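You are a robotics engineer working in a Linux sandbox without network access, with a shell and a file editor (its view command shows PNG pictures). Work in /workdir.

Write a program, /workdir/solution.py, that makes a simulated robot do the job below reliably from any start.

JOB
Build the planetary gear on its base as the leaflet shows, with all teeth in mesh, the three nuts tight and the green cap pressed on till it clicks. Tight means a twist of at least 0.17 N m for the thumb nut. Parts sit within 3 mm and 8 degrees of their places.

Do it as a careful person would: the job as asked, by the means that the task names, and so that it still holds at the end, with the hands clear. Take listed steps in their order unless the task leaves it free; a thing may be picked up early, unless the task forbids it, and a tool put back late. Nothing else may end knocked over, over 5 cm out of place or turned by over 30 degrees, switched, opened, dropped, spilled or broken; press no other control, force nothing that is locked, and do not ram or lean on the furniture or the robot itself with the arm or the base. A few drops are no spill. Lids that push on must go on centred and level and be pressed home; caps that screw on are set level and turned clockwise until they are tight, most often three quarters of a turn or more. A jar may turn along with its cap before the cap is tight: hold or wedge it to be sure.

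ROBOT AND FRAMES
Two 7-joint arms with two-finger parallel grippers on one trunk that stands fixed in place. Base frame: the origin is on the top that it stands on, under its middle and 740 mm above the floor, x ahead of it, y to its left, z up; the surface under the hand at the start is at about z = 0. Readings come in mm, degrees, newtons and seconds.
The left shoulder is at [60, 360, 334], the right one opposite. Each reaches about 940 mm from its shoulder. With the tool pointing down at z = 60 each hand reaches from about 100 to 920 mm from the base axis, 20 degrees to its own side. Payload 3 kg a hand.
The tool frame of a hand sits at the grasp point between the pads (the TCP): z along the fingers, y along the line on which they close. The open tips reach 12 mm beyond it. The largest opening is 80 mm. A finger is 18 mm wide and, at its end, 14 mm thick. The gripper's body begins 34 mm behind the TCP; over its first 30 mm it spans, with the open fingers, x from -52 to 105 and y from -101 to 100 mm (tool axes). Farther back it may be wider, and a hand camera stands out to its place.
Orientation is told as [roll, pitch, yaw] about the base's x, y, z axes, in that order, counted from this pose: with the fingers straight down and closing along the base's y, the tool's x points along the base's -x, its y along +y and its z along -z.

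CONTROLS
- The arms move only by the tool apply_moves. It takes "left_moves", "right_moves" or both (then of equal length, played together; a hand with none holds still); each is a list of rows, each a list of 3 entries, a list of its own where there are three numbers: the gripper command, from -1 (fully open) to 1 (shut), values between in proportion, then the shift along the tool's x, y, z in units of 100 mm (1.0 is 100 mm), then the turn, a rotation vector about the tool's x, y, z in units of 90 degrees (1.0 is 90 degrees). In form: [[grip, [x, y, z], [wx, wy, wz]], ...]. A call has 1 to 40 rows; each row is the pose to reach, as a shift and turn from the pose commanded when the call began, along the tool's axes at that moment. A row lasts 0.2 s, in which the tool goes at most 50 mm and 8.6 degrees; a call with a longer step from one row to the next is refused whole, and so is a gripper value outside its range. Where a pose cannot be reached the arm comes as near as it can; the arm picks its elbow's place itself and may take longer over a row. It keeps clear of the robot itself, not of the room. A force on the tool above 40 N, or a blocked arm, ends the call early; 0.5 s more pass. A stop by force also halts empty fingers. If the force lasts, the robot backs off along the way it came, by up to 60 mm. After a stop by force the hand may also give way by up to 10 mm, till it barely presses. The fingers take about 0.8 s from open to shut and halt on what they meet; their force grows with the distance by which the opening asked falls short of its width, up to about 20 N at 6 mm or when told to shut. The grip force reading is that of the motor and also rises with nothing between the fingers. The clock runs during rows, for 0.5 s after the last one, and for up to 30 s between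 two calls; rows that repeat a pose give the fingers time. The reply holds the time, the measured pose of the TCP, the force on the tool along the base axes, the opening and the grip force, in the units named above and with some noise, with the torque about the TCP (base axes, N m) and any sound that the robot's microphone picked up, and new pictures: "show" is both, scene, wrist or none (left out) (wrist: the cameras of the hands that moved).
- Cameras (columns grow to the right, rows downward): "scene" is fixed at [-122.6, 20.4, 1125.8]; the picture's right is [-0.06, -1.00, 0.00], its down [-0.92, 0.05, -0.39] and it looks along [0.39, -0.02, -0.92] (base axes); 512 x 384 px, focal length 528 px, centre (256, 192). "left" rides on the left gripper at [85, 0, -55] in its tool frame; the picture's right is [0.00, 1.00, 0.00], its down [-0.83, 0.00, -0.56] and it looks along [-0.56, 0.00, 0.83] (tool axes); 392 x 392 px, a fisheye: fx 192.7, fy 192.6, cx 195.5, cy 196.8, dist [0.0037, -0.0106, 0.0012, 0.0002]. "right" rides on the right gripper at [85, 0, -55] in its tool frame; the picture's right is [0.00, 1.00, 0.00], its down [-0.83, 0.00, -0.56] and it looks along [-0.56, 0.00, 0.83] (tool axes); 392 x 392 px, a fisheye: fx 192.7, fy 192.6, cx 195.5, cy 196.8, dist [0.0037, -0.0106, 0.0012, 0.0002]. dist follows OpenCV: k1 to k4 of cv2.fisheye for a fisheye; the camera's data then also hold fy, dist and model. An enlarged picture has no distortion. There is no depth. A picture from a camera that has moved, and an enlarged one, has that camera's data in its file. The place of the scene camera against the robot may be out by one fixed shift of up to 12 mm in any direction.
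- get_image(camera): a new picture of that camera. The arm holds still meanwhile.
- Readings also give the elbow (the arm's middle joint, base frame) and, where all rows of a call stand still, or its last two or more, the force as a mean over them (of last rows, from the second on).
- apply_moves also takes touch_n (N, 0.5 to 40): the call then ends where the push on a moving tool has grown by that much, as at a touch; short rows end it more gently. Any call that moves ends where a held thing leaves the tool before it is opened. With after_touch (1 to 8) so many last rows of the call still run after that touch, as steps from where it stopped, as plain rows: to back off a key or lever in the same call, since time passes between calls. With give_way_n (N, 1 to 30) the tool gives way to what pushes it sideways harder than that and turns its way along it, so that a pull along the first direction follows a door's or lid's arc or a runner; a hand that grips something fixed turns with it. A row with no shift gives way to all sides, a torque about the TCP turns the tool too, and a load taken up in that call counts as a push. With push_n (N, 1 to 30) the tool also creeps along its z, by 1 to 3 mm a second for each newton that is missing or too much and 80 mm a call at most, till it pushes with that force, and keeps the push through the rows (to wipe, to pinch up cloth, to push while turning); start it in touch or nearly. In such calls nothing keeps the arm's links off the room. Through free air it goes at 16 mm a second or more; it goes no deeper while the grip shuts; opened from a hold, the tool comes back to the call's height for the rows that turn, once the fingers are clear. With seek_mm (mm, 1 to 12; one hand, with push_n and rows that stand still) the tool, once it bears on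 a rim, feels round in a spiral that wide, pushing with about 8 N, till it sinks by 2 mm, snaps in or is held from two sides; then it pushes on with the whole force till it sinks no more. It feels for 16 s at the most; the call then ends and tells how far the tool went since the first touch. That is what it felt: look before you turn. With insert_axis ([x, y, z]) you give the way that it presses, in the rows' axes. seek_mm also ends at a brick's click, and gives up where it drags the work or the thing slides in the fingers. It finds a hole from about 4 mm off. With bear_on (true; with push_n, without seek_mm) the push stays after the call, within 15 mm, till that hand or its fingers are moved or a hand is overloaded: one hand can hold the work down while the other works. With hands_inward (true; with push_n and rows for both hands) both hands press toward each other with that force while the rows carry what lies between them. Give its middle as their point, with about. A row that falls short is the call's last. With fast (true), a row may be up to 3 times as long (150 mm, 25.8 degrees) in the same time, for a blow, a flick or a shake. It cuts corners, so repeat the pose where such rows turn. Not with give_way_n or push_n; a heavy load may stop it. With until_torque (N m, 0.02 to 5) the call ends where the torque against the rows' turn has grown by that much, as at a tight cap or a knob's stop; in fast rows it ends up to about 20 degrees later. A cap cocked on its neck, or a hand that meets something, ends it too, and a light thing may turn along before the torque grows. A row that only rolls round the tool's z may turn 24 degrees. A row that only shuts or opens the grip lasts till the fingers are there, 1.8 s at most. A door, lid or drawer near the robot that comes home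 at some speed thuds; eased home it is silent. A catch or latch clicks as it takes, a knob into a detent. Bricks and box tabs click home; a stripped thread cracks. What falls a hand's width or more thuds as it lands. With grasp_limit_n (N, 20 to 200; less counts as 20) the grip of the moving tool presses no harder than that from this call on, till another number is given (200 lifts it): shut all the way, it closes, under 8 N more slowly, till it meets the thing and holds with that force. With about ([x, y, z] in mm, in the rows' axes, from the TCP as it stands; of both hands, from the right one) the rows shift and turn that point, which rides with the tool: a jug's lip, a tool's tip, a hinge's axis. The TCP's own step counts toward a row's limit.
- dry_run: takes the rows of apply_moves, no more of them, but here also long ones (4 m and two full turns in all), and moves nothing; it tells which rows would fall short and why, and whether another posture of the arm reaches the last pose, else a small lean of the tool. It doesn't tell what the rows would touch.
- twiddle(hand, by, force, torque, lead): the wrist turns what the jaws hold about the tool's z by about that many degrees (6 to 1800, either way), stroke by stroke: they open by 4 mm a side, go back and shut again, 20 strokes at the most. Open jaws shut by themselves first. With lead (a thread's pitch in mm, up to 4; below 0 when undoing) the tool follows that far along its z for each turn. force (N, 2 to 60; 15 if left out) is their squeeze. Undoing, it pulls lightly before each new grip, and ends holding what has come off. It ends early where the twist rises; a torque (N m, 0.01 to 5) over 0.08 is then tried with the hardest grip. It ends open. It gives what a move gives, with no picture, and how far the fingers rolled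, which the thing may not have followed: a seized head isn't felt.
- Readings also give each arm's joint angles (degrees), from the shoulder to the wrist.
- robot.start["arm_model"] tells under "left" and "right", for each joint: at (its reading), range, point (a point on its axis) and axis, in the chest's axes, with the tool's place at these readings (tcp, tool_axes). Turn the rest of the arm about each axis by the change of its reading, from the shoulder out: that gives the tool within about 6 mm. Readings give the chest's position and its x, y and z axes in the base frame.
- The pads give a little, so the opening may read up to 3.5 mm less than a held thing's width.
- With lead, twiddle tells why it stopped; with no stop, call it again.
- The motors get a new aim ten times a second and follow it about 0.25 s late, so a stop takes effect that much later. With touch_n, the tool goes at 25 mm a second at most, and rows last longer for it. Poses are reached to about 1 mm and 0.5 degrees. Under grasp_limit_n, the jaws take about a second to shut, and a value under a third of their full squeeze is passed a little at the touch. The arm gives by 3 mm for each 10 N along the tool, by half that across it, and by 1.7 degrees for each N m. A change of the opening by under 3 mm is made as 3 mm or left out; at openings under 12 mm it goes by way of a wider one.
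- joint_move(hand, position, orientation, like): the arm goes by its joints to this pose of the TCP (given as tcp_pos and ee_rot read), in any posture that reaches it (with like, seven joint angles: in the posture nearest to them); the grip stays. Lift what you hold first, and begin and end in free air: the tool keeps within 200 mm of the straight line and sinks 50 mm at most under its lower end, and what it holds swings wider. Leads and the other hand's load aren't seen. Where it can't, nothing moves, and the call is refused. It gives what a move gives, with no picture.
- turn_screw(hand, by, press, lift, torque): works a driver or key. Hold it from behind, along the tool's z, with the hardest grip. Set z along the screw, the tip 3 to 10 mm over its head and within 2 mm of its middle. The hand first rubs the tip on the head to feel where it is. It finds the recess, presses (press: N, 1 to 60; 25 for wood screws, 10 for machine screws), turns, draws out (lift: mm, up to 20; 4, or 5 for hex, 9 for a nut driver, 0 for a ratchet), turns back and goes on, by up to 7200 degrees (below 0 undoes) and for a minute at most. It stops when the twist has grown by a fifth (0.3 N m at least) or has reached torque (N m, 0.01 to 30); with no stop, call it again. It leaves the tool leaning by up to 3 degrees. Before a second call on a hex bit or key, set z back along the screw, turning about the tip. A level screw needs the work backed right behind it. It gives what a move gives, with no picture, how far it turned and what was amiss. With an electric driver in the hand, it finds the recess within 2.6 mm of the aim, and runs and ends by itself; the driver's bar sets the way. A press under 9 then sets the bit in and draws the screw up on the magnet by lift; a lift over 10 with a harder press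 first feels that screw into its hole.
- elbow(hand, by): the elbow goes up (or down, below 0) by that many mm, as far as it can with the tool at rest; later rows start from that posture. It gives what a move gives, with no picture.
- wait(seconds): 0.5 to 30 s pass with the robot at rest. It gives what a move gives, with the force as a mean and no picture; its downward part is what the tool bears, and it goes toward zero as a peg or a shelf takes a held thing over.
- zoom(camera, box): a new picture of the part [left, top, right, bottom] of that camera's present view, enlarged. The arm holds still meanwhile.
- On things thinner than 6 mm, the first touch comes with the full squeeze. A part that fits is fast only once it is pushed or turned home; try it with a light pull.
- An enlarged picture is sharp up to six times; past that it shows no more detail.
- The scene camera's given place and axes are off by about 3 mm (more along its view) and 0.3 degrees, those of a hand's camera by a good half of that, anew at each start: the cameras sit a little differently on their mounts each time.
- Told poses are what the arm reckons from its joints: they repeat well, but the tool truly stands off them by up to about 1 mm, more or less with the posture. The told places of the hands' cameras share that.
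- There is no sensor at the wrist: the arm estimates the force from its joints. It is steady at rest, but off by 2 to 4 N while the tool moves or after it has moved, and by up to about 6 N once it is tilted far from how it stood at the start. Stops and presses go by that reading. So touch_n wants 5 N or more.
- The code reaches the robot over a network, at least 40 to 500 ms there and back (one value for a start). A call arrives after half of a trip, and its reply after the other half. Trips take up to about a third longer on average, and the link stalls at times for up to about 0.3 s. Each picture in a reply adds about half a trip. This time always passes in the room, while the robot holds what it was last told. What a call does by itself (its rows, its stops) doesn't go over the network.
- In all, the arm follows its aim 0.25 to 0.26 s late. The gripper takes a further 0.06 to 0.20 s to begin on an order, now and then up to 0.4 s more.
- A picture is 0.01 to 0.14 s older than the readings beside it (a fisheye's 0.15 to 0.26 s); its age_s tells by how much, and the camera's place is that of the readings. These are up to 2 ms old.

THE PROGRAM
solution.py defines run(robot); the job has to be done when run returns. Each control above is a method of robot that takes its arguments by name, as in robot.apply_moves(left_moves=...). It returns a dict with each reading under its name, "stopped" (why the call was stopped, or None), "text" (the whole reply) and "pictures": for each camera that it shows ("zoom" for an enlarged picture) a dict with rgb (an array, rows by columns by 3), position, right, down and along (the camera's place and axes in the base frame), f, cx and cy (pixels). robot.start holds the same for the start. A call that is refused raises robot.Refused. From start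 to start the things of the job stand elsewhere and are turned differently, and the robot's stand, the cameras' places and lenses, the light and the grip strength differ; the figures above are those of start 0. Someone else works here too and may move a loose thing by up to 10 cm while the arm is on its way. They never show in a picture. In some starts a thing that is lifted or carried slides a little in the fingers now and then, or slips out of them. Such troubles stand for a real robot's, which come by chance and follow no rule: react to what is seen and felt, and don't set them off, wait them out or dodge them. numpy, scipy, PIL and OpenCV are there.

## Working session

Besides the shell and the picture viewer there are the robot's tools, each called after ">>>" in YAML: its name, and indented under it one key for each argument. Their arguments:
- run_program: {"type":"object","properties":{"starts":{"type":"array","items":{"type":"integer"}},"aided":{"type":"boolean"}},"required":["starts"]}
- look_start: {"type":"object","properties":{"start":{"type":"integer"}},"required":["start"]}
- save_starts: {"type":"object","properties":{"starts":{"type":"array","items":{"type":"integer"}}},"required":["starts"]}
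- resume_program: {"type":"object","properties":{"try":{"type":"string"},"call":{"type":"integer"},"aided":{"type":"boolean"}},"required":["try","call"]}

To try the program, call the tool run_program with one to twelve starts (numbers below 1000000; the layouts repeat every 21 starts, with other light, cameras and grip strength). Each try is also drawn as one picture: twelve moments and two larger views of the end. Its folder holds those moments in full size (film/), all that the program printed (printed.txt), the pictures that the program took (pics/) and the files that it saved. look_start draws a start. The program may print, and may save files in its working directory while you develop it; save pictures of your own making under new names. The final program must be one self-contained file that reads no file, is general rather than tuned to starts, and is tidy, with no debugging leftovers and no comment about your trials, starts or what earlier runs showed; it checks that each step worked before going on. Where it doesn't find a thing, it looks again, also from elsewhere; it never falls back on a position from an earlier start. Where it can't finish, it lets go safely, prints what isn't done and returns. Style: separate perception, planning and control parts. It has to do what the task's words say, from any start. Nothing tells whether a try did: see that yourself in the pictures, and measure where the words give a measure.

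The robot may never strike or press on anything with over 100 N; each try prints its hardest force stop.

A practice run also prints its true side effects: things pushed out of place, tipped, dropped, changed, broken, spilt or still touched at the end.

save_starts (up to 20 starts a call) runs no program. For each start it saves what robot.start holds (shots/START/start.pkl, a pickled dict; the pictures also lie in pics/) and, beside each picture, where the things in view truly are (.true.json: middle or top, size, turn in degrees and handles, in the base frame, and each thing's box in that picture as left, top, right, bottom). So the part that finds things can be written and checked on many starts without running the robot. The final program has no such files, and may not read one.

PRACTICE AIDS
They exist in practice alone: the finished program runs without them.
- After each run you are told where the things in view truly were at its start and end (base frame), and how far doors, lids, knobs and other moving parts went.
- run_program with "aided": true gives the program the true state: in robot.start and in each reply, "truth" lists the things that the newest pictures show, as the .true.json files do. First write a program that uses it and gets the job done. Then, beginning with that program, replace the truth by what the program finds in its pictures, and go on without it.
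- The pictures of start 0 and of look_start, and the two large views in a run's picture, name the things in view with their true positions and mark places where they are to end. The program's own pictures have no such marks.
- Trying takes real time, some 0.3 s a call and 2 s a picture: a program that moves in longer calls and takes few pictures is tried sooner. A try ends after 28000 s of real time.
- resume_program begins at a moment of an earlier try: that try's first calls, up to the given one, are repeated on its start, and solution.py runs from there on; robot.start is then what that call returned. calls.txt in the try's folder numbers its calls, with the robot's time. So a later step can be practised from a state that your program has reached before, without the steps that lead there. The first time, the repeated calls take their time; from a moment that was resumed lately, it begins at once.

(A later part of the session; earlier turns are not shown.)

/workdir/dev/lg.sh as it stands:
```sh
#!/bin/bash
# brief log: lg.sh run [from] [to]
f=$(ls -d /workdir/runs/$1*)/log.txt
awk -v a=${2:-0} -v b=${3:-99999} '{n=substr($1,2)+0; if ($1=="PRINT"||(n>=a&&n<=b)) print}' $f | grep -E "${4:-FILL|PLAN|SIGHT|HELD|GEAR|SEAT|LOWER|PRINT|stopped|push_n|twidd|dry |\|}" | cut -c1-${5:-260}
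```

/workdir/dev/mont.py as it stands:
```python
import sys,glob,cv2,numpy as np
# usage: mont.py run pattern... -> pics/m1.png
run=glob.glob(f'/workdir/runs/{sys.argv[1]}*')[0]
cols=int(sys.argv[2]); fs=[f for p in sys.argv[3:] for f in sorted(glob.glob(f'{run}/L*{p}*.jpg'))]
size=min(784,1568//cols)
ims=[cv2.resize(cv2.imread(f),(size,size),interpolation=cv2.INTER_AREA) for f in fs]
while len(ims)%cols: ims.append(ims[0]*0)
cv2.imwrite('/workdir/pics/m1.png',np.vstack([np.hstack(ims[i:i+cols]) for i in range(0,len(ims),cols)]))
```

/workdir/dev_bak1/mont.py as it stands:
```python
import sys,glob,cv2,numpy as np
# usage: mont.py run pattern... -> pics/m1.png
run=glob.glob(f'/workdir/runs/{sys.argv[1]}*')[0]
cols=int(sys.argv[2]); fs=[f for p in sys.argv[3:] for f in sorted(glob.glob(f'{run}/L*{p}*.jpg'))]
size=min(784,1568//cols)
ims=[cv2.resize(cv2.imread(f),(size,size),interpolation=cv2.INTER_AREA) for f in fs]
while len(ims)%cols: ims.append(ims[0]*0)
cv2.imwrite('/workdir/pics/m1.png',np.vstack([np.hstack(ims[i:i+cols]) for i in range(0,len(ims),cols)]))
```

View /workdir/pics/m1.png

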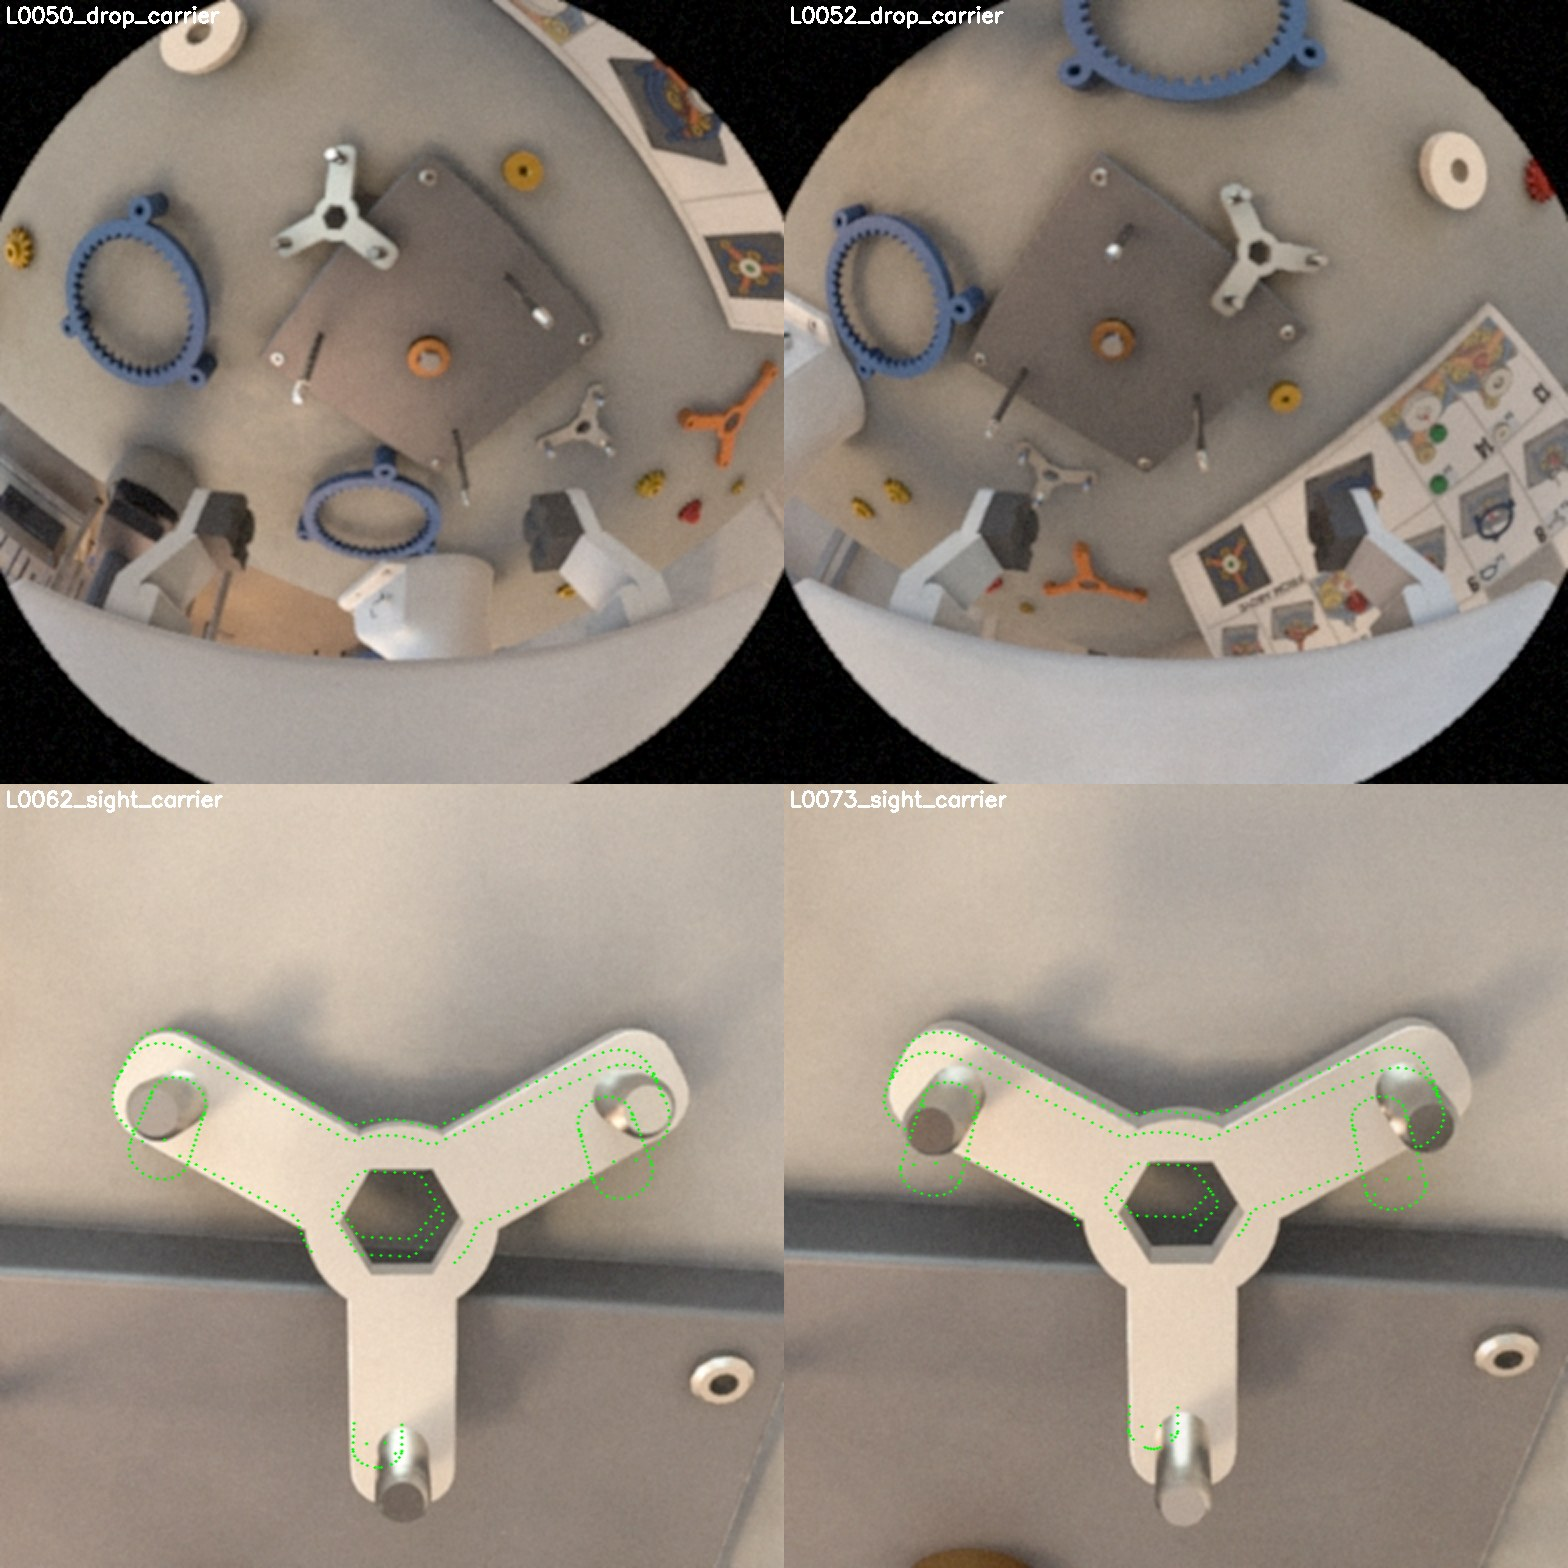

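```bash
cd /workdir; dev/lg.sh 017_start29 440 700 . 230 | cut -c1-250 | head -230
```

```text
PRINT Trouble: the fingers missed the planet.
[441 628]   apply r 18  [564.4, -520.5, 82.0] [0.1, 0.0, 19.9] F [0.6, -0.1, 0.6] T [0.13, 0.05, -0.01] o 39.1 q [8, 24, -23, 131, 20, 28, -52]  
[442 628]   zoom {'camera': 'right', 'box': [146, 45, 236, 122]}
[442 628] SIGHT nut support 1.00 [ 486.26 -551.12    0.  ] yaw 0.0 tilt 0.0 moved [ 1.94 -1.41  0.  ]
[444 628] PLAN nut a right cost 3.4 lean 0.0 [ 486.26 -551.12   17.  ] [467. -24.  17.  44.] -> [ 368.37 -109.98   96.44] [397.  39.  96. -19.]
[445 631]   apply r 9  [486.7, -550.8, 48.0] [0.1, 0.0, 19.9] F [1.4, 0.5, -0.9] T [0.03, 0.06, 0.11] o 39.1 q [2, 23, -22, 141, 27, 19, -63]  
[446 632]   apply r 2  [486.5, -550.9, 38.3] [0.0, -0.1, 19.9] F [2.0, -0.4, -0.9] T [0.12, 0.19, 0.06] o 39.1 q [1, 25, -20, 141, 28, 18, -64]  
[447 634]   apply r 5 {'touch_n': 8.0} [486.0, -551.2, 17.0] [0.1, 0.0, 19.9] F [1.0, 0.1, -0.8] T [0.11, 0.04, 0.12] o 39.1 q [-2, 28, -17, 139, 31, 16, -67]  
[448 635]   apply r 2  [486.0, -551.2, 17.0] [0.1, 0.0, 19.9] F [0.9, 0.3, -0.9] T [0.08, 0.04, 0.11] o 23.9 q [-2, 28, -17, 140, 31, 16, -67]  
[449 640]   apply r 18  [367.5, -109.7, 127.9] [0.1, 0.3, 19.9] F [1.1, -0.2, -0.9] T [0.28, 0.05, 0.02] o 23.9 q [61, -1, -22, 157, 0, 24, 20]  
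[450 641]   apply r 1  [368.1, -109.9, 123.3] [0.1, 0.3, 19.8] F [1.1, 0.6, -0.7] T [0.0, 0.06, 0.05] o 23.9 q [61, 0, -22, 157, 0, 24, 19]  
[451 641]   zoom {'camera': 'right', 'box': [140, 180, 243, 283]}
[451 641]    HELD nut 0.96  shift [ 0.18 -0.01 -0.12] turn [ 0.02 -0.03 -0.  ]
[451 641] GEAR cpu 0.3 base 0.92 [ 293.77 -110.21    1.84] yaw -0.19 tilt 0.11 moved [-0.6  -0.35 -0.16]
[451 641]        ring 2 0.86 (1.2,0.2) 0.0 | bridge 0.99 (1.5,0.8) -0.1
[451 641] SEAT [ 367.63 -110.5    95.72] [ 0.12  0.03 19.81]
[452 643]   apply r 2  [367.2, -110.7, 112.4] [0.1, 0.3, 19.8] F [1.2, 0.0, 0.0] T [0.02, 0.07, 0.09] o 23.9 q [61, 2, -21, 157, 2, 22, 18]  
[453 644]   apply r 2  [367.3, -110.5, 108.1] [-0.1, -0.1, 19.7] F [0.6, 1.2, -0.4] T [0.0, 0.09, 0.21] o 23.9 q [61, 3, -21, 157, 2, 20, 18]  
[454 646]   apply r 6 {'touch_n': 5.0} [368.0, -110.5, 103.3] [-0.1, -0.1, 19.7] F [1.2, 0.3, 0.0] T [0.11, 0.06, 0.13] o 23.7 q [60, 4, -21, 157, 4, 20, 17] stopped in row 6 (right hand): the force on the tool changed by as muc 
[454 646] LOWER short 7.58 off [ 0.37 -0.    7.58]
[455 648]   apply r 9  [368.5, -108.9, 102.7] [0.2, 0.2, -68.2] F [5.0, 2.5, -1.6] T [0.1, 0.0, 0.11] o 23.7 q [64, 4, -24, 157, 5, 19, 103]  
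[456 653]   apply r 18  [367.4, -110.1, 102.6] [-0.1, 0.4, -129.5] F [0.5, 0.0, -1.5] T [0.15, 0.05, 0.01] o 31.5 q [36, 4, 3, 157, 0, 19, -192]  
[457 658]   apply r 18  [369.2, -110.6, 102.2] [0.3, 0.1, -66.7] F [8.5, -0.5, -0.7] T [0.15, -0.07, 0.11] o 23.7 q [49, 4, -10, 157, 2, 19, 104]  
[458 663]   apply r 18  [367.7, -110.6, 102.1] [-0.3, 0.0, -126.9] F [1.6, 0.7, -0.8] T [0.0, 0.08, 0.01] o 31.5 q [23, 4, 15, 157, -2, 20, -193]  
[459 667]   apply r 18  [369.3, -111.2, 101.7] [0.2, 0.0, -65.3] F [7.0, -2.7, 0.1] T [0.02, -0.06, 0.05] o 23.7 q [40, 4, -1, 157, 0, 19, 104]  
[460 672]   apply r 18  [367.5, -110.8, 101.1] [-0.3, 0.2, -125.6] F [1.6, 1.1, 0.2] T [-0.02, 0.19, 0.06] o 31.5 q [14, 4, 23, 157, -4, 19, -193]  
[461 677]   apply r 18  [369.5, -111.2, 100.7] [0.2, 0.0, -63.8] F [6.6, -2.2, 0.4] T [-0.01, -0.07, -0.06] o 23.7 q [35, 4, 4, 157, -1, 19, 103]  
[462 682]   apply r 18  [367.8, -110.0, 101.0] [-0.2, 0.0, -124.7] F [1.8, 0.3, 0.6] T [0.13, 0.14, 0.08] o 31.5 q [8, 5, 29, 157, -6, 19, -192]  
[463 686]   apply r 18  [369.6, -111.3, 99.9] [0.1, 0.1, -62.5] F [8.1, -4.3, -0.1] T [0.14, -0.01, 0.05] o 23.7 q [32, 4, 7, 157, -1, 19, 102]  
[464 691]   apply r 18  [368.1, -110.4, 99.8] [-0.2, 0.0, -124.5] F [1.4, 0.0, -0.9] T [0.06, 0.08, -0.09] o 31.5 q [4, 5, 33, 157, -8, 19, -191]  
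[465 696]   apply r 18  [369.6, -110.9, 99.2] [0.3, 0.1, -61.2] F [7.5, 0.2, -0.5] T [0.01, -0.08, -0.03] o 23.7 q [30, 4, 9, 157, -2, 18, 101]  
[466 700]   apply r 18  [367.7, -110.0, 98.8] [-0.2, 0.0, -124.0] F [0.1, -0.1, 0.6] T [0.17, -0.05, 0.02] o 31.5 q [1, 6, 36, 157, -9, 19, -190]  
[467 705]   apply r 18  [369.2, -110.8, 98.3] [0.2, 0.2, -60.0] F [7.9, -0.2, -1.3] T [0.07, 0.09, 0.02] o 23.7 q [29, 5, 10, 157, -2, 18, 100]  
[468 710]   apply r 18  [367.3, -110.7, 97.6] [-0.2, 0.2, -124.3] F [0.8, 0.5, 0.0] T [0.16, 0.0, 0.01] o 31.5 q [-2, 6, 38, 157, -11, 19, -189]  
[469 714]   apply r 15  [369.7, -109.9, 97.9] [0.3, -0.5, 13.3] F [8.8, 2.2, 0.0] T [0.09, 0.01, -0.04] o 23.7 q [22, 5, 16, 157, -4, 18, 28]  
[470 718]   apply r 14  [369.3, -110.4, 97.9] [0.2, 0.2, -58.4] F [8.1, -0.7, 0.3] T [0.13, 0.07, 0.23] o 23.7 q [28, 5, 10, 157, -2, 18, 99]  
[471 722]   apply r 16  [368.1, -110.3, 97.0] [-0.1, 0.0, -160.9] F [1.3, 0.0, -0.6] T [0.15, 0.08, 0.04] o 31.5 q [2, 6, 35, 157, -10, 19, -153]  
[472 729]   apply r 27  [368.0, -110.7, 97.9] [0.1, 0.0, 21.8] F [1.3, -1.4, -0.9] T [0.14, 0.08, 0.4] o 23.7 q [21, 5, 17, 157, -4, 19, 20]  
[473 731]   apply r 8  [367.9, -110.2, 97.1] [-0.2, -0.2, 101.5] F [0.0, 0.6, -0.7] T [0.12, -0.11, 0.09] o 31.5 q [13, 5, 25, 157, -7, 18, -58]  
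[474 733]   apply r 18 {'until_torque': 0.17} [369.1, -110.0, 97.4] [-0.3, -0.4, 100.3] F [2.3, 1.9, -0.8] T [-0.2, 0.09, -0.11] o 24.2 q [13, 5, 25, 157, -6, 18, -57] stopped in row 4 (right hand): the torque grew by the amount a
[475 733]   zoom {'camera': 'right', 'box': [144, 190, 239, 286]}
[475 733] GEAR cpu 0.3 base 0.89 [ 293.51 -110.45    1.92] yaw -0.08 tilt 0.19 moved [-0.86 -0.58 -0.08]
[475 733]        ring 1 0.77 (0.9,0.3) -0.3 | p1a 0.85 (1.5,-0.1) 0.6 | ring 2 0.74 (1.6,-0.0) -0.0 | bridge 0.84 (1.6,1.1) -0.5
[476 735]   apply r 1  [369.0, -110.0, 97.4] [-0.3, -0.4, 100.4] F [0.9, 2.1, -0.6] T [-0.17, -0.02, 0.02] o 31.1 q [13, 5, 25, 157, -6, 18, -57]  
[477 736]   apply r 4  [369.0, -110.2, 125.6] [-0.3, -0.4, 100.4] F [0.2, 0.8, 0.2] T [0.02, 0.06, 0.0] o 31.1 q [12, -1, 27, 157, 2, 23, -63]  
[477 736] WALL 42.3 cpu 56
[477 736] === FILL ['nut b', 'nut c']
[479 736] PLAN nut b right cost 3.8 lean 0.0 [ 471.63 -134.3    17.  ] [469.  29.  17.  -9.] -> [256.71 -46.24  95.92] [370.  58.  96. -18.]
[481 741]   apply r 17  [495.0, -125.1, 82.2] [0.1, 0.0, 20.2] F [1.4, 0.3, 1.0] T [0.1, 0.14, 0.16] o 39.1 q [17, 19, 10, 138, -8, 24, 14]  
[482 741]   zoom {'camera': 'right', 'box': [154, 130, 227, 203]}
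[482 741] SIGHT nut support 0.95 [ 472.06 -134.56    0.  ] yaw 0.0 tilt 0.0 moved [ 0.43 -0.27  0.  ]
[484 741] PLAN nut b right cost 3.8 lean 0.0 [ 472.06 -134.56   17.  ] [470.  29.  17.  -9.] -> [256.71 -46.24  95.92] [370.  58.  96. -18.]
[485 744]   apply r 7  [472.2, -133.5, 48.2] [0.1, 0.0, 20.2] F [1.0, 0.6, -0.2] T [0.06, -0.01, 0.03] o 39.1 q [18, 22, 9, 142, -10, 17, 16]  
[486 745]   apply r 2  [472.5, -133.7, 38.6] [0.1, 0.0, 20.2] F [1.6, 0.0, 0.2] T [0.11, 0.11, 0.1] o 39.1 q [19, 23, 8, 141, -11, 16, 17]  
[487 746]   apply r 5 {'touch_n': 8.0} [471.6, -134.0, 17.2] [0.1, 0.1, 20.2] F [1.8, 0.5, -0.7] T [0.02, 0.08, 0.1] o 39.1 q [20, 27, 6, 140, -12, 14, 18]  
[488 748]   apply r 2  [471.6, -133.9, 17.3] [0.1, 0.0, 20.2] F [2.2, 0.8, -0.4] T [0.05, 0.12, 0.09] o 23.7 q [20, 27, 6, 140, -12, 13, 18]  
[489 752]   apply r 13  [256.6, -46.2, 127.8] [0.0, -0.1, 40.3] F [1.3, 0.1, -1.3] T [0.06, 0.12, 0.07] o 23.7 q [33, -5, 27, 162, 6, 23, 14]  
[490 753]   apply r 1  [256.5, -46.3, 123.1] [0.0, -0.1, 40.2] F [1.4, 0.4, 0.0] T [0.07, 0.01, 0.11] o 23.7 q [32, -4, 27, 162, 5, 22, 14]  
[491 753]   zoom {'camera': 'right', 'box': [140, 178, 244, 283]}
[491 753]    HELD nut 0.96  shift [ 0.28  0.02 -0.21] turn [-0.01 -0.04 -0.  ]
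[491 753] GEAR cpu 0.3 base 0.73 [ 292.28 -110.93    3.01] yaw 0.37 tilt 0.37 moved [-2.09 -1.07  1.01]
[491 753]        ring 1 0.81 (1.4,0.4) -0.3 | p1a 0.87 (1.5,-0.4) -0.1 | ring 2 0.77 (1.3,-0.1) -0.4 | p2a 0.83 (0.9,0.2) -0.9 | bridge 0.95 (1.4,0.3) -0.4
[491 753] SEAT [255.21 -46.98  97.1 ] [ 0.09  0.04 40.12]
[492 754]   apply r 2  [255.3, -47.1, 114.1] [0.0, -0.1, 40.2] F [0.9, 0.2, 0.5] T [-0.01, -0.02, 0.07] o 23.7 q [32, -2, 27, 162, 3, 20, 16]  
[493 756]   apply r 3  [255.3, -47.2, 110.5] [0.0, -0.1, 40.2] F [1.6, 1.4, 1.5] T [-0.08, 0.19, 0.08] o 23.7 q [32, -2, 27, 162, 2, 19, 16]  
[494 757]   apply r 6 {'touch_n': 5.0} [255.1, -47.2, 106.1] [0.0, -0.1, 40.2] F [1.8, 0.8, 1.2] T [-0.01, 0.19, 0.1] o 23.7 q [32, -1, 27, 162, 1, 18, 17] stopped in row 5 (right hand): the force on the tool changed by as muc 
[494 757] LOWER short 9.0 off [-0.11 -0.22  9.  ]
[495 760]   apply r 8  [255.1, -46.8, 106.1] [-0.1, 0.2, -46.9] F [0.7, 1.0, 1.7] T [0.11, 0.12, 0.02] o 23.7 q [30, 0, 28, 162, 1, 19, 104]  
[496 764]   apply r 18  [254.4, -47.0, 106.2] [-0.2, 0.1, -108.3] F [1.1, 0.9, 1.2] T [-0.01, 0.02, -0.02] o 31.5 q [33, -1, 26, 162, 1, 18, -195]  
[497 768]   apply r 18  [254.7, -47.4, 105.7] [-0.2, 0.2, -48.4] F [1.6, 0.5, -1.2] T [0.17, 0.11, 0.1] o 0.0 q [29, 0, 29, 162, 1, 19, 105]  
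PRINT Trouble: the nut slipped out of the fingers.
[497 768] NATURAL DROP nut tool [254.7 -47.4 105.7] picked at [256.45 -46.31 106.01]
[498 771]   apply r 8  [254.6, -46.7, 169.9] [0.0, 0.3, -48.3] F [1.8, 0.6, 0.3] T [-0.03, 0.04, -0.09] o 80.0 q [33, -14, 28, 161, 13, 32, 97]  
[499 775]   apply r 18  [254.8, -47.4, 190.1] [0.0, 0.0, 38.2] F [1.6, 0.8, 0.3] T [-0.03, 0.08, -0.09] o 80.0 q [45, -17, 14, 161, 7, 36, 15]  
[500 775]   get_image {'camera': 'right'}
[501 779]   apply r 15  [254.2, -47.5, 190.5] [0.1, 0.0, 128.4] F [1.5, 0.6, -0.3] T [0.03, 0.08, 0.01] o 80.0 q [60, -17, -2, 161, -1, 36, -70]  
[502 779]   get_image {'camera': 'right'}
[503 784]   apply r 23  [430.1, -299.5, 330.2] [0.1, 20.3, 0.1] F [0.5, 0.3, -1.1] T [0.04, 0.01, 0.13] o 80.0 q [19, -18, -11, 135, 0, 82, 10]  
[504 789]   apply l 15  [428.5, 298.5, 330.1] [0.5, 20.1, 0.1] F [0.3, 1.2, 1.1] T [-0.18, -0.08, 0.02] o 79.6 q [65, -29, -51, 135, -16, 85, 26]  
[505 789]   get_image {'camera': 'left'}
[506 789]   get_image {'camera': 'right'}
[507 798]   apply r 15  [343.8, -642.3, 301.0] [-0.3, 0.1, -44.8] F [0.5, 0.7, -0.1] T [0.0, 0.1, 0.02] o 80.0 q [-9, -28, -34, 147, -19, 58, 15]  
[508 801]   apply l 14  [428.4, 8.9, 210.0] [0.1, 20.0, -0.1] F [2.1, 2.0, 1.5] T [-0.23, -0.01, 0.11] o 79.6 q [84, 16, -47, 121, 25, 67, 23]  
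[509 801]   get_image {'camera': 'left'}
[509 801] SURVEY base [ 292.52 -110.84    3.01] yaw 0.4 tilt 0.0 leaflet [516. -75.   4.] [('wheel', [457.0, 243.0], 5), ('cap', [510.0, 301.0], 0), ('nut', [361.0, 311.0], 0), ('nut', [238.0, -33.0], 0)]
[509 801] WALL 46.7 cpu 68
[509 801] === FILL ['nut b', 'nut c']
[511 801] PLAN nut b left cost 5.3 lean 0.0 [361.16 310.58  17.  ] [305.  -9.  17. -41.] -> [255.11 -47.    97.01] [451. -64.  97.  15.]
[513 811]   apply l 13  [414.2, 245.4, 82.6] [0.0, 0.2, -50.2] F [0.8, 1.9, 0.6] T [-0.24, 0.02, 0.09] o 39.6 q [70, 8, -47, 160, 22, 16, -48]  
[514 811]   zoom {'camera': 'left', 'box': [148, 50, 237, 126]}
[514 811] SIGHT nut support 0.98 [362.16 312.03   0.  ] yaw 0.0 tilt 0.0 moved [1.   1.45 0.  ]
[516 811] PLAN nut b left cost 5.2 lean 0.0 [362.16 312.03  17.  ] [306.  -9.  17. -41.] -> [255.11 -47.    97.01] [451. -64.  97.  15.]
[517 814]   apply l 9  [360.8, 312.2, 48.7] [0.0, 0.2, -50.1] F [0.5, 0.6, 1.4] T [-0.04, 0.03, 0.12] o 39.6 q [48, 10, -26, 167, 48, 6, -75]  
[518 815]   apply l 2  [360.6, 311.9, 38.4] [0.0, 0.2, -50.2] F [1.8, 0.8, 1.2] T [-0.16, 0.14, 0.16] o 39.6 q [42, 13, -18, 165, 57, 5, -82]  
[519 816]   apply l 5 {'touch_n': 8.0} [362.1, 311.5, 17.3] [0.1, 0.2, -50.2] F [-0.3, 2.1, 0.5] T [-0.25, -0.07, 0.09] o 39.6 q [33, 19, -7, 161, 71, 2, -96]  
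[520 818]   apply l 2  [361.0, 311.9, 17.5] [0.0, 0.2, -50.2] F [-0.6, 2.8, 1.9] T [-0.3, -0.08, 0.04] o 23.9 q [33, 19, -7, 161, 72, 2, -96]  
[521 822]   apply l 16  [256.0, -44.9, 127.9] [0.2, 0.2, -50.0] F [0.4, 1.9, -0.2] T [-0.21, -0.09, -0.02] o 23.9 q [108, 8, -42, 147, 12, 28, 6]  
[522 823]   apply l 1  [256.0, -44.9, 122.2] [0.2, 0.2, -50.0] F [-0.1, 0.2, 0.2] T [-0.09, -0.04, 0.1] o 23.9 q [107, 9, -41, 147, 13, 27, 5]  
[523 823]   zoom {'camera': 'left', 'box': [142, 180, 242, 280]}
[523 823]    HELD nut 0.96  shift [ 0.27 -0.07 -0.2 ] turn [-0.02 -0.01 -0.  ]
[523 823] GEAR cpu 0.6 base 0.77 [ 292.97 -109.65    2.08] yaw -0.36 tilt 0.41 moved [-1.4   0.21  0.08]
[523 823]        ring 1 0.89 (0.5,-0.2) -0.2 | p1a 0.71 (1.4,-0.9) -0.7 | p1b 0.86 (0.9,0.1) 0.1 | sun 1 0.55 (0.1,-0.6) -1.8 | carrier 2 0.85 (-0.1,-0.2) 0.2 | ring 2 0.82 (1.2,-0.4) 0.1 | p2a 0.84 (0.9,-0.6) 0.3 | p2b 0.87 (1.0,
[523 823] SEAT [256.42 -44.83  96.38] [ -0.02   0.21 -49.83]
[524 825]   apply l 2  [255.8, -45.3, 112.8] [0.2, 0.2, -50.0] F [-0.4, 0.3, 0.3] T [-0.04, -0.14, 0.17] o 23.9 q [106, 11, -39, 146, 16, 26, 3]  
[525 826]   apply l 2  [257.0, -45.0, 109.9] [0.2, 0.2, -50.0] F [0.5, 1.9, 0.3] T [-0.19, -0.07, 0.06] o 23.9 q [106, 12, -39, 146, 17, 26, 2]  
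[526 828]   apply l 7 {'touch_n': 5.0} [257.0, -44.5, 103.5] [-0.1, -0.1, -49.5] F [0.9, 1.0, 2.0] T [-0.19, 0.01, 0.14] o 23.7 q [104, 13, -37, 146, 19, 24, 1] stopped in row 7 (left hand): the force on the tool changed by as muc
[526 828] LOWER short 7.12 off [0.58 0.33 7.12]
[527 831]   apply l 13  [258.6, -47.0, 103.3] [0.0, 0.2, 114.6] F [9.3, -5.5, -3.7] T [-0.34, -0.02, 0.15] o 23.7 q [73, 10, -8, 147, 4, 23, -184]  
[528 836]   apply l 18  [256.5, -44.6, 102.9] [0.2, 0.2, 44.2] F [-0.9, 2.0, -1.0] T [-0.21, -0.16, 0.22] o 31.5 q [120, 17, -52, 146, 31, 27, 86]  
[529 840]   apply l 17  [258.2, -46.1, 103.2] [0.1, 0.1, 123.4] F [4.2, -4.5, 1.3] T [0.01, -0.27, -0.06] o 23.9 q [71, 10, -6, 147, 3, 23, -175]  
[530 845]   apply l 17  [256.3, -44.1, 101.9] [0.4, 0.1, 43.6] F [0.9, 1.3, 1.6] T [-0.11, -0.02, -0.03] o 31.1 q [116, 16, -48, 146, 28, 26, 88]  
[531 849]   apply l 17  [258.3, -46.5, 103.2] [0.0, 0.1, 120.6] F [6.7, -2.5, 0.9] T [-0.17, 0.32, 0.1] o 23.2 q [67, 10, -3, 147, 1, 23, -176]  
[532 854]   apply l 17  [256.2, -44.4, 101.8] [0.3, 0.1, 42.1] F [4.4, 0.1, -0.5] T [-0.05, 0.32, 0.1] o 31.3 q [111, 15, -43, 146, 24, 26, 89]  
[533 858]   apply l 17  [258.1, -46.2, 102.0] [0.2, 0.2, 118.3] F [5.4, -2.8, 0.8] T [-0.11, -0.15, 0.07] o 23.7 q [64, 10, 0, 147, 0, 23, -178]  
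[534 863]   apply l 17  [256.2, -44.8, 100.5] [0.2, 0.1, 41.4] F [0.2, 0.0, -0.2] T [-0.11, -0.16, 0.09] o 31.7 q [107, 14, -40, 146, 22, 25, 90]  
[535 867]   apply l 17  [257.9, -45.8, 100.6] [0.0, 0.1, 116.6] F [7.0, -4.7, 1.2] T [-0.05, 0.11, 0.15] o 23.7 q [62, 10, 2, 147, -1, 23, -179]  
[536 872]   apply l 17  [256.1, -44.4, 99.7] [0.1, 0.1, 40.4] F [-0.2, 0.8, 0.4] T [-0.24, -0.08, 0.1] o 31.5 q [106, 14, -38, 146, 21, 24, 89]  
[537 877]   apply l 17  [257.9, -45.7, 99.9] [0.1, 0.2, 116.3] F [5.7, -2.2, 0.2] T [-0.22, -0.02, 0.0] o 23.7 q [62, 11, 2, 147, -1, 22, -179]  
[538 881]   apply l 17  [256.3, -45.1, 98.8] [0.1, 0.1, 40.3] F [-0.4, 1.4, -0.3] T [-0.18, 0.01, -0.08] o 31.7 q [106, 14, -38, 146, 22, 24, 89]  
[539 886]   apply l 17  [258.2, -46.6, 98.6] [0.1, 0.0, 116.7] F [7.8, -7.2, -0.8] T [-0.17, -0.16, 0.09] o 23.9 q [61, 11, 3, 146, -1, 23, -178]  
[540 890]   apply l 17  [256.1, -44.8, 98.8] [0.3, 0.2, 40.1] F [0.3, 1.2, -0.8] T [-0.34, -0.03, 0.0] o 32.0 q [105, 14, -38, 146, 22, 24, 89]  
[541 894]   apply l 13  [258.6, -45.8, 99.2] [0.0, -0.2, -154.7] F [7.7, -3.9, 0.1] T [-0.11, -0.07, 0.07] o 23.2 q [72, 11, -7, 147, 4, 23, -94]  
[542 898]   apply l 16  [258.1, -45.9, 99.2] [0.2, 0.2, 116.7] F [4.8, -2.8, 0.9] T [-0.19, 0.02, 0.36] o 23.2 q [59, 11, 5, 147, -2, 22, -178]  
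[543 902]   apply l 15  [256.1, -44.8, 97.3] [-0.1, 0.1, -2.5] F [0.1, 0.8, 0.1] T [-0.1, 0.04, -0.06] o 31.3 q [96, 13, -30, 147, 17, 23, 50]  
[544 908]   apply l 25  [257.2, -46.4, 98.0] [0.1, 0.0, -163.9] F [3.0, -5.8, -0.7] T [-0.18, -0.16, 0.19] o 23.7 q [68, 11, -3, 147, 2, 22, -101]  
[545 911]   apply l 8  [256.2, -44.2, 97.2] [-0.4, 0.2, -83.4] F [0.7, -0.6, -1.0] T [0.0, 0.01, 0.02] o 31.5 q [77, 11, -12, 147, 6, 23, -24]  
[546 913]   apply l 18 {'until_torque': 0.17} [257.9, -44.2, 97.1] [-0.2, 0.2, -83.5] F [2.2, 0.9, -0.3] T [-0.18, 0.01, -0.01] o 23.9 q [77, 11, -12, 147, 6, 23, -24] stopped in row 4 (left hand): the torque grew by the amount as
[547 913]   zoom {'camera': 'left', 'box': [142, 192, 235, 285]}
[547 913] GEAR cpu 0.4 base 0.97 [ 294.26 -109.44    1.83] yaw -0.15 tilt 0.05 moved [-0.11  0.42 -0.17]
[547 913]        ring 1 0.89 (0.2,-0.2) -0.2 | ring 2 0.97 (1.0,-0.2) 0.1 | p2b 0.93 (0.7,-0.7) 0.7 | bridge 1.00 (0.8,0.3) 0.0
[548 915]   apply l 1  [257.9, -44.2, 97.0] [-0.2, 0.2, -83.4] F [1.8, 1.1, -0.2] T [-0.19, 0.14, 0.06] o 32.0 q [77, 11, -12, 147, 6, 23, -24]  
[549 916]   apply l 4  [257.7, -43.7, 125.7] [-0.2, 0.2, -83.4] F [2.6, 2.0, -0.9] T [-0.23, 0.25, -0.01] o 32.0 q [77, 6, -12, 147, 3, 27, -22]  
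[549 916] WALL 52.4 cpu 70
[549 916] === FILL ['nut c']
[549 916] PLAN none
PRINT Trouble: no nut is within reach.
[550 918]   apply l 1  [257.7, -43.6, 125.4] [-0.2, 0.2, -83.4] F [2.6, 2.0, -0.6] T [-0.24, 0.26, -0.02] o 38.9 q [77, 6, -12, 147, 3, 27, -22]  
[551 921]   apply l 8  [257.8, -44.2, 199.7] [-0.2, 0.2, -83.4] F [2.2, 0.7, -0.5] T [-0.13, 0.22, -0.08] o 38.9 q [76, -4, -12, 146, -1, 39, -18]  
[552 925]   apply l 17  [430.3, 300.5, 330.2] [-0.3, 20.1, -0.1] F [1.8, 0.7, -0.2] T [-0.24, -0.12, 0.13] o 79.8 q [45, -21, -34, 135, -7, 83, 16]  
[553 928]   apply r 15  [429.9, -298.7, 330.4] [-0.1, 20.3, 0.3] F [1.6, 1.2, -0.3] T [0.02, 0.0, -0.03] o 80.0 q [19, -18, -10, 135, 0, 82, 9]  
[554 928]   get_image {'camera': 'left'}
[555 928]   get_image {'camera': 'right'}
[555 928] SURVEY base [ 294.25 -109.48    1.83] yaw -0.1 tilt 0.0 leaflet [516. -75.   4.] [('wheel', [459.0, 242.0], 10), ('cap', [510.0, 301.0], 0), ('nut', [239.0, -35.0], 0)]
[555 928] WALL 52.8 cpu 76
[555 928] === FILL ['nut c']
[555 928] PLAN none
PRINT Trouble: no nut is within reach.
[556 935]   apply l 1  [430.3, 300.2, 330.2] [-0.2, 20.1, -0.2] F [1.1, 1.1, -0.4] T [-0.27, -0.17, 0.1] o 79.8 q [45, -21, -34, 135, -7, 83, 16]  
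[557 936]   apply r 1  [429.9, -299.0, 330.3] [-0.1, 20.3, 0.3] F [1.7, 1.2, -0.2] T [0.04, 0.01, -0.02] o 80.0 q [19, -18, -10, 135, 0, 82, 9]  
[558 936]   get_image {'camera': 'left'}
[559 936]   get_image {'camera': 'right'}
[559 936] SURVEY base [ 294.25 -109.48    1.83] yaw -0.1 tilt 0.0 leaflet [516. -75.   4.] [('wheel', [459.0, 242.0], -5), ('cap', [510.0, 301.0], 0), ('nut', [238.0, -30.0], 0)]
[559 936] WALL 53.1 cpu 82
[559 936] === FILL ['nut c']
[560 947]   apply l 15  [343.0, 643.0, 300.3] [-0.1, -0.1, 44.9] F [2.0, 1.6, 0.8] T [-0.17, 0.06, 0.01] o 79.8 q [9, -37, -50, 146, -31, 63, 25]  
[562 947] PLAN relay nut right cost 11.4 lean 20 [239.88 -33.8   33.35] [372.  61.  33.  59.] -> [262.33  46.85  19.35] [454.  64.  19.  59.]
[563 952]   apply r 22  [228.6, -18.9, 80.2] [0.1, 19.9, 120.2] F [1.8, 1.9, -0.3] T [0.0, 0.01, 0.04] o 40.0 q [49, 10, 17, 150, -32, 37, -25]  
[564 952]   zoom {'camera': 'right', 'box': [152, 174, 226, 249]}
[564 952] SIGHT nut support 0.51 [241.2  -33.94  14.  ] yaw 0.0 tilt 0.0 moved [ 3.5  -3.91  0.  ]
[566 952] PLAN relay nut right cost 14.9 lean 28 [242.35 -35.94  33.82] [372.  61.  34.  59.] -> [301.07  28.47  19.82] [457.  58.  20.  59.]
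[567 957]   apply r 12  [232.5, -23.7, 61.2] [0.3, 28.1, 120.3] F [1.3, 1.5, 0.9] T [0.09, 0.07, -0.01] o 40.0 q [54, 16, 14, 145, -37, 45, -19]  
[568 958]   apply r 2  [235.3, -28.0, 52.9] [0.3, 28.1, 120.2] F [0.8, 0.6, 0.2] T [0.06, 0.06, 0.04] o 40.0 q [54, 17, 13, 145, -39, 44, -18]  
[569 960]   apply r 5 {'touch_n': 8.0} [240.2, -36.5, 33.4] [0.4, 28.1, 120.2] F [2.4, 1.7, 0.7] T [0.02, 0.15, -0.11] o 40.0 q [54, 20, 12, 145, -42, 41, -16]  
[570 961]   apply r 2  [244.5, -32.2, 34.6] [-0.4, 27.6, 120.4] F [14.0, 11.4, 0.9] T [0.14, 0.1, 0.1] o 23.2 q [54, 20, 12, 145, -43, 41, -16]  
[571 965]   apply r 14  [298.3, 30.7, 49.8] [-0.4, 27.6, 118.2] F [2.3, 0.7, 0.8] T [0.13, 0.09, 0.01] o 23.0 q [52, 25, 12, 131, -38, 48, -23]  
[572 967]   apply r 8 {'touch_n': 6.0} [297.8, 30.9, 21.0] [-0.4, 27.6, 118.2] F [-0.1, 1.7, 4.1] T [-0.05, 0.02, 0.06] o 23.2 q [54, 30, 10, 130, -40, 46, -21]  
[573 969]   apply r 1  [297.8, 30.9, 21.0] [-0.3, 27.6, 118.2] F [1.2, 1.3, 0.4] T [-0.01, 0.01, 0.07] o 31.3 q [54, 30, 10, 130, -40, 46, -21]  
[574 970]   apply r 5  [287.5, 48.6, 58.7] [-0.4, 27.6, 118.2] F [0.8, 1.3, -0.5] T [-0.05, -0.08, -0.12] o 31.3 q [54, 25, 12, 129, -36, 50, -23]  
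[574 970] WALL 54.5 cpu 85
[574 970] === FILL ['nut c']
[575 973]   apply r 9  [288.5, 48.5, 199.6] [-0.3, 27.6, 118.2] F [2.0, 1.7, -0.3] T [-0.05, 0.05, -0.18] o 31.3 q [52, 7, 17, 129, -26, 65, -34]  
[576 979]   apply r 25  [368.3, -619.8, 298.0] [0.2, 1.3, -37.4] F [1.5, 2.0, -0.6] T [0.0, 0.26, -0.11] o 31.3 q [-8, -26, -31, 146, -15, 58, 9]  
[577 980]   apply r 3  [343.7, -642.6, 299.6] [-0.1, 0.2, -44.8] F [0.6, 1.2, -0.4] T [0.0, 0.03, 0.03] o 31.3 q [-12, -27, -31, 147, -16, 58, 13]  
[579 980] PLAN nut c left cost 6.2 lean 0.0 [300.    30.52  17.  ] [407. -54.  17. -29.] -> [ 257.08 -173.46   95.83] [569. -70.  96. -10.]
[581 986]   apply l 24  [303.2, 5.9, 82.4] [0.1, 0.2, -82.5] F [0.5, -0.6, 1.3] T [-0.1, 0.02, 0.19] o 39.8 q [83, 13, -24, 150, 15, 19, -38]  
[582 986]   zoom {'camera': 'left', 'box': [154, 131, 227, 204]}
[582 986] SIGHT nut support 0.86 [296.49  33.88   0.  ] yaw -2.5 tilt 0.0 moved [-3.51  3.36  0.  ]
[584 986] PLAN nut c left cost 6.2 lean 0.0 [296.49  33.88  17.  ] [403. -54.  17. -28.] -> [ 257.08 -173.46   95.83] [569. -70.  96. -10.]
[585 989]   apply l 7  [296.3, 33.8, 48.2] [0.1, 0.2, -82.5] F [1.1, 2.2, -0.1] T [-0.38, 0.1, 0.15] o 39.8 q [77, 16, -18, 153, 23, 12, -45]  
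[586 990]   apply l 2  [296.0, 34.1, 38.6] [0.1, 0.2, -82.5] F [0.5, 1.1, 0.7] T [-0.2, -0.01, 0.12] o 39.8 q [75, 18, -15, 153, 25, 11, -47]  
[587 991]   apply l 5 {'touch_n': 8.0} [296.4, 34.0, 17.1] [0.0, -0.3, -82.6] F [0.1, -0.4, -0.7] T [-0.06, -0.1, 0.19] o 39.8 q [69, 22, -9, 151, 29, 7, -50]  
[588 993]   apply l 2  [296.4, 34.0, 17.0] [0.0, -0.3, -82.6] F [0.1, -0.6, -0.8] T [-0.07, -0.09, 0.17] o 23.7 q [69, 22, -9, 151, 29, 7, -50]  
[589 997]   apply l 13  [257.1, -173.3, 128.7] [-0.3, -0.5, -80.4] F [-0.9, 1.2, 0.4] T [-0.23, -0.12, 0.15] o 23.7 q [90, 22, -21, 124, 14, 36, -20]  
[590 998]   apply l 1  [258.1, -173.6, 123.3] [-0.4, -0.4, -80.4] F [-1.0, 0.8, 0.5] T [-0.29, -0.19, 0.15] o 23.7 q [90, 23, -20, 123, 14, 35, -21]  
[591 998]   zoom {'camera': 'left', 'box': [138, 177, 241, 280]}
[591 998]    HELD nut 0.80 SLID shift [ 0.32 -0.11  3.32] turn [0.42 0.66 0.02]
[591 998] GEAR cpu 0.4 base 0.72 [ 294.34 -109.1     2.45] yaw -0.12 tilt 0.27 moved [-0.03  0.77  0.45]
[591 998]        ring 1 0.75 (-0.3,-0.4) -0.3 | ring 2 0.75 (0.3,-0.5) 0.0 | bridge 0.98 (0.5,-0.2) -0.2
[591 998] SEAT [ 257.35 -173.02   99.77] [  0.42  -0.96 -80.22]
[592 1000]   apply l 2  [256.9, -173.4, 117.4] [0.4, -0.7, -80.4] F [0.1, 1.6, 0.3] T [-0.36, -0.23, 0.21] o 23.7 q [90, 24, -20, 124, 14, 34, -20]  
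[593 1001]   apply l 3  [257.3, -172.2, 112.8] [0.2, -1.2, -79.9] F [1.0, 1.2, 0.3] T [-0.31, -0.04, 0.26] o 23.7 q [90, 24, -20, 124, 14, 33, -20]  
[594 1003]   apply l 6 {'touch_n': 5.0} [257.3, -173.2, 105.4] [0.7, -1.2, -80.4] F [1.9, 1.5, 0.5] T [-0.33, 0.11, 0.26] o 23.7 q [90, 25, -20, 124, 14, 32, -20]  
[595 1004]   apply l 2 {'touch_n': 8.0} [258.0, -173.1, 100.3] [0.7, -1.3, -80.3] F [1.5, 0.9, -1.2] T [-0.24, 0.07, 0.2] o 23.7 q [91, 26, -21, 124, 16, 31, -22]  
[595 1004] LOWER short 0.53 off [ 0.65 -0.08  0.53]
[596 1007]   apply l 12  [257.8, -174.3, 101.2] [-0.2, 1.5, 106.9] F [3.4, -1.6, 0.2] T [-0.29, -0.11, 0.02] o 23.7 q [57, 25, 12, 124, -10, 31, -176]  
[597 1011]   apply l 17  [257.6, -173.2, 100.7] [-1.3, -0.4, 27.9] F [0.9, 1.5, 1.2] T [-0.25, 0.12, 0.02] o 31.7 q [110, 31, -40, 123, 33, 36, 75]  
[598 1015]   apply l 17  [257.3, -173.6, 101.6] [-0.4, 1.0, 117.1] F [2.0, 1.8, 2.9] T [-0.43, 0.19, 0.06] o 12.9 q [59, 24, 10, 124, -9, 31, -167]  
PRINT Trouble: the nut slipped out of the fingers.
[598 1015] NATURAL DROP nut tool [ 257.3 -173.6  101.6] picked at [ 257.82 -173.51  102.98]
[599 1017]   apply l 8  [257.0, -173.0, 170.2] [-0.1, 1.3, 117.3] F [0.1, 1.0, -0.2] T [-0.2, -0.02, 0.0] o 80.0 q [57, 16, 13, 124, -6, 39, -169]  
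[600 1022]   apply l 18  [254.3, -165.7, 190.2] [0.2, 0.2, -149.7] F [1.5, 1.9, 0.9] T [-0.27, 0.03, -0.03] o 80.0 q [68, 13, 2, 124, -1, 42, -79]  
[601 1022]   get_image {'camera': 'left'}
[602 1026]   apply l 15  [254.1, -165.6, 189.9] [0.1, -0.1, -59.7] F [-0.2, -0.3, 0.2] T [-0.12, 0.03, 0.07] o 80.0 q [78, 13, -8, 124, 2, 43, 8]  
[603 1026]   get_image {'camera': 'left'}
[604 1030]   apply l 19  [429.0, 300.1, 330.7] [-0.1, 19.8, 0.0] F [0.5, -0.7, 1.2] T [-0.01, -0.12, -0.01] o 80.0 q [47, -22, -36, 135, -8, 83, 18]  
[605 1035]   apply r 15  [430.0, -298.9, 329.7] [0.0, 20.0, 0.1] F [-0.1, 0.7, -2.2] T [0.04, -0.1, 0.08] o 79.6 q [15, -18, -7, 135, 1, 82, 9]  
[606 1035]   get_image {'camera': 'left'}
[607 1035]   get_image {'camera': 'right'}
[608 1044]   apply r 15  [344.2, -642.6, 299.7] [-0.4, 0.2, -44.8] F [0.6, 0.9, 0.6] T [0.09, 0.04, 0.05] o 79.6 q [-12, -27, -32, 147, -17, 58, 14]  
[609 1047]   apply l 14  [429.7, 10.6, 210.4] [-0.1, 19.9, 0.0] F [0.4, 0.7, 2.1] T [-0.19, -0.12, 0.16] o 80.0 q [64, 12, -26, 122, 19, 65, 28]  
[610 1047]   get_image {'camera': 'left'}
[611 1057]   apply l 23  [341.7, 643.0, 299.8] [0.0, -0.2, 45.0] F [1.2, 1.0, 0.2] T [-0.15, 0.12, 0.06] o 80.0 q [8, -37, -50, 147, -32, 63, 25]  
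[612 1061]   apply r 17  [429.3, -228.1, 208.9] [-0.1, 20.1, -0.1] F [0.4, 1.1, -0.8] T [0.06, -0.07, 0.08] o 79.6 q [22, -5, -4, 142, 6, 63, 14]  
[613 1061]   get_image {'camera': 'right'}
[614 1072]   apply r 17  [344.1, -642.7, 300.1] [-0.2, 0.1, -44.9] F [0.7, 1.3, 0.1] T [0.01, 0.07, -0.08] o 79.6 q [-13, -27, -31, 147, -16, 58, 13]  
[615 1075]   apply l 15  [449.4, 310.3, 220.5] [0.0, 19.7, 0.3] F [0.4, 0.0, -0.5] T [-0.11, 0.05, 0.04] o 80.0 q [48, -8, -42, 141, -3, 65, 10]  
[616 1075]   get_image {'camera': 'left'}
[617 1086]   apply l 15  [342.0, 642.6, 299.6] [-0.3, -0.2, 44.8] F [1.6, 0.0, -0.1] T [-0.04, 0.04, -0.03] o 80.0 q [8, -38, -50, 147, -32, 63, 25]  
[618 1089]   apply r 13  [450.6, -528.5, 219.0] [-0.1, 20.4, 0.3] F [1.7, 0.5, -0.3] T [0.01, 0.15, 0.09] o 79.6 q [5, -1, -26, 135, -8, 65, -16]  
[619 1089]   get_image {'camera': 'right'}
[620 1100]   apply r 13  [344.1, -642.3, 300.2] [0.2, 0.1, -44.9] F [1.2, 0.9, -1.1] T [0.04, 0.05, -0.08] o 79.6 q [-11, -28, -32, 148, -17, 58, 14]  
[621 1106]   apply l 24  [379.6, -49.1, 260.3] [0.0, 19.9, 0.0] F [0.0, 2.8, 1.6] T [-0.33, -0.07, 0.05] o 80.0 q [68, 8, -21, 119, 18, 69, 38]  
[622 1106]   get_image {'camera': 'left'}
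[623 1121]   apply l 24  [341.7, 642.9, 300.0] [0.0, 0.1, 44.9] F [1.4, -1.1, 0.4] T [0.12, 0.03, -0.01] o 80.0 q [9, -38, -51, 146, -32, 64, 25]  
[624 1125]   apply r 18  [379.5, -168.3, 259.5] [-0.1, 20.1, 0.3] F [0.4, 1.7, -1.0] T [-0.16, -0.05, 0.08] o 79.6 q [25, -14, 2, 143, 10, 69, 22]  
[625 1125]   get_image {'camera': 'right'}
[625 1125] SURVEY base [ 294.53 -109.07    2.45] yaw -0.1 tilt 0.0 leaflet [516. -75.   4.] [('wheel', [458.0, 242.0], -10), ('cap', [510.0, 302.0], 0)]
[625 1125] WALL 60.3 cpu 138
[625 1125] === FILL ['nut c']
[625 1125] PLAN none
```

```bash
cd /workdir; ls runs/017_start29 | grep -E "^L0(4[5-9]|5|6)" | grep jpg | tr '\n' ' '; python3 dev/mont.py 017_start29 3 0491 0523 0564 0591 0601 0603; cat runs/017_start29/printed.txt | tail -20
```

```text
L0451_held_nut.jpg L0475_check.jpg L0482_sight_nut.jpg L0491_held_nut.jpg L0500_drop_nut.jpg L0502_drop_nut.jpg L0505_survey.jpg L0506_survey.jpg L0509_survey.jpg L0514_sight_nut.jpg L0523_held_nut.jpg L0547_check.jpg L0554_survey.jpg L0555_survey.jpg L0558_survey.jpg L0559_survey.jpg L0564_sight_nut.jpg L0582_sight_nut.jpg L0591_held_nut.jpg L0601_drop_nut.jpg L0603_drop_nut.jpg L0606_survey.jpg L0607_survey.jpg L0610_survey.jpg L0613_survey.jpg L0616_survey.jpg L0619_survey.jpg L0622_survey.jpg L0625_survey.jpg [115 171] Trouble: the fingers missed the planet.
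[497 768] Trouble: the nut slipped out of the fingers.
[549 916] Trouble: no nut is within reach.
[555 928] Trouble: no nut is within reach.
[598 1015] Trouble: the nut slipped out of the fingers.
[625 1125] Trouble: no nut is within reach.
[626 1140] Not done: stopped because no nut is within reach; not built in: nut c, wheel, cap.
```

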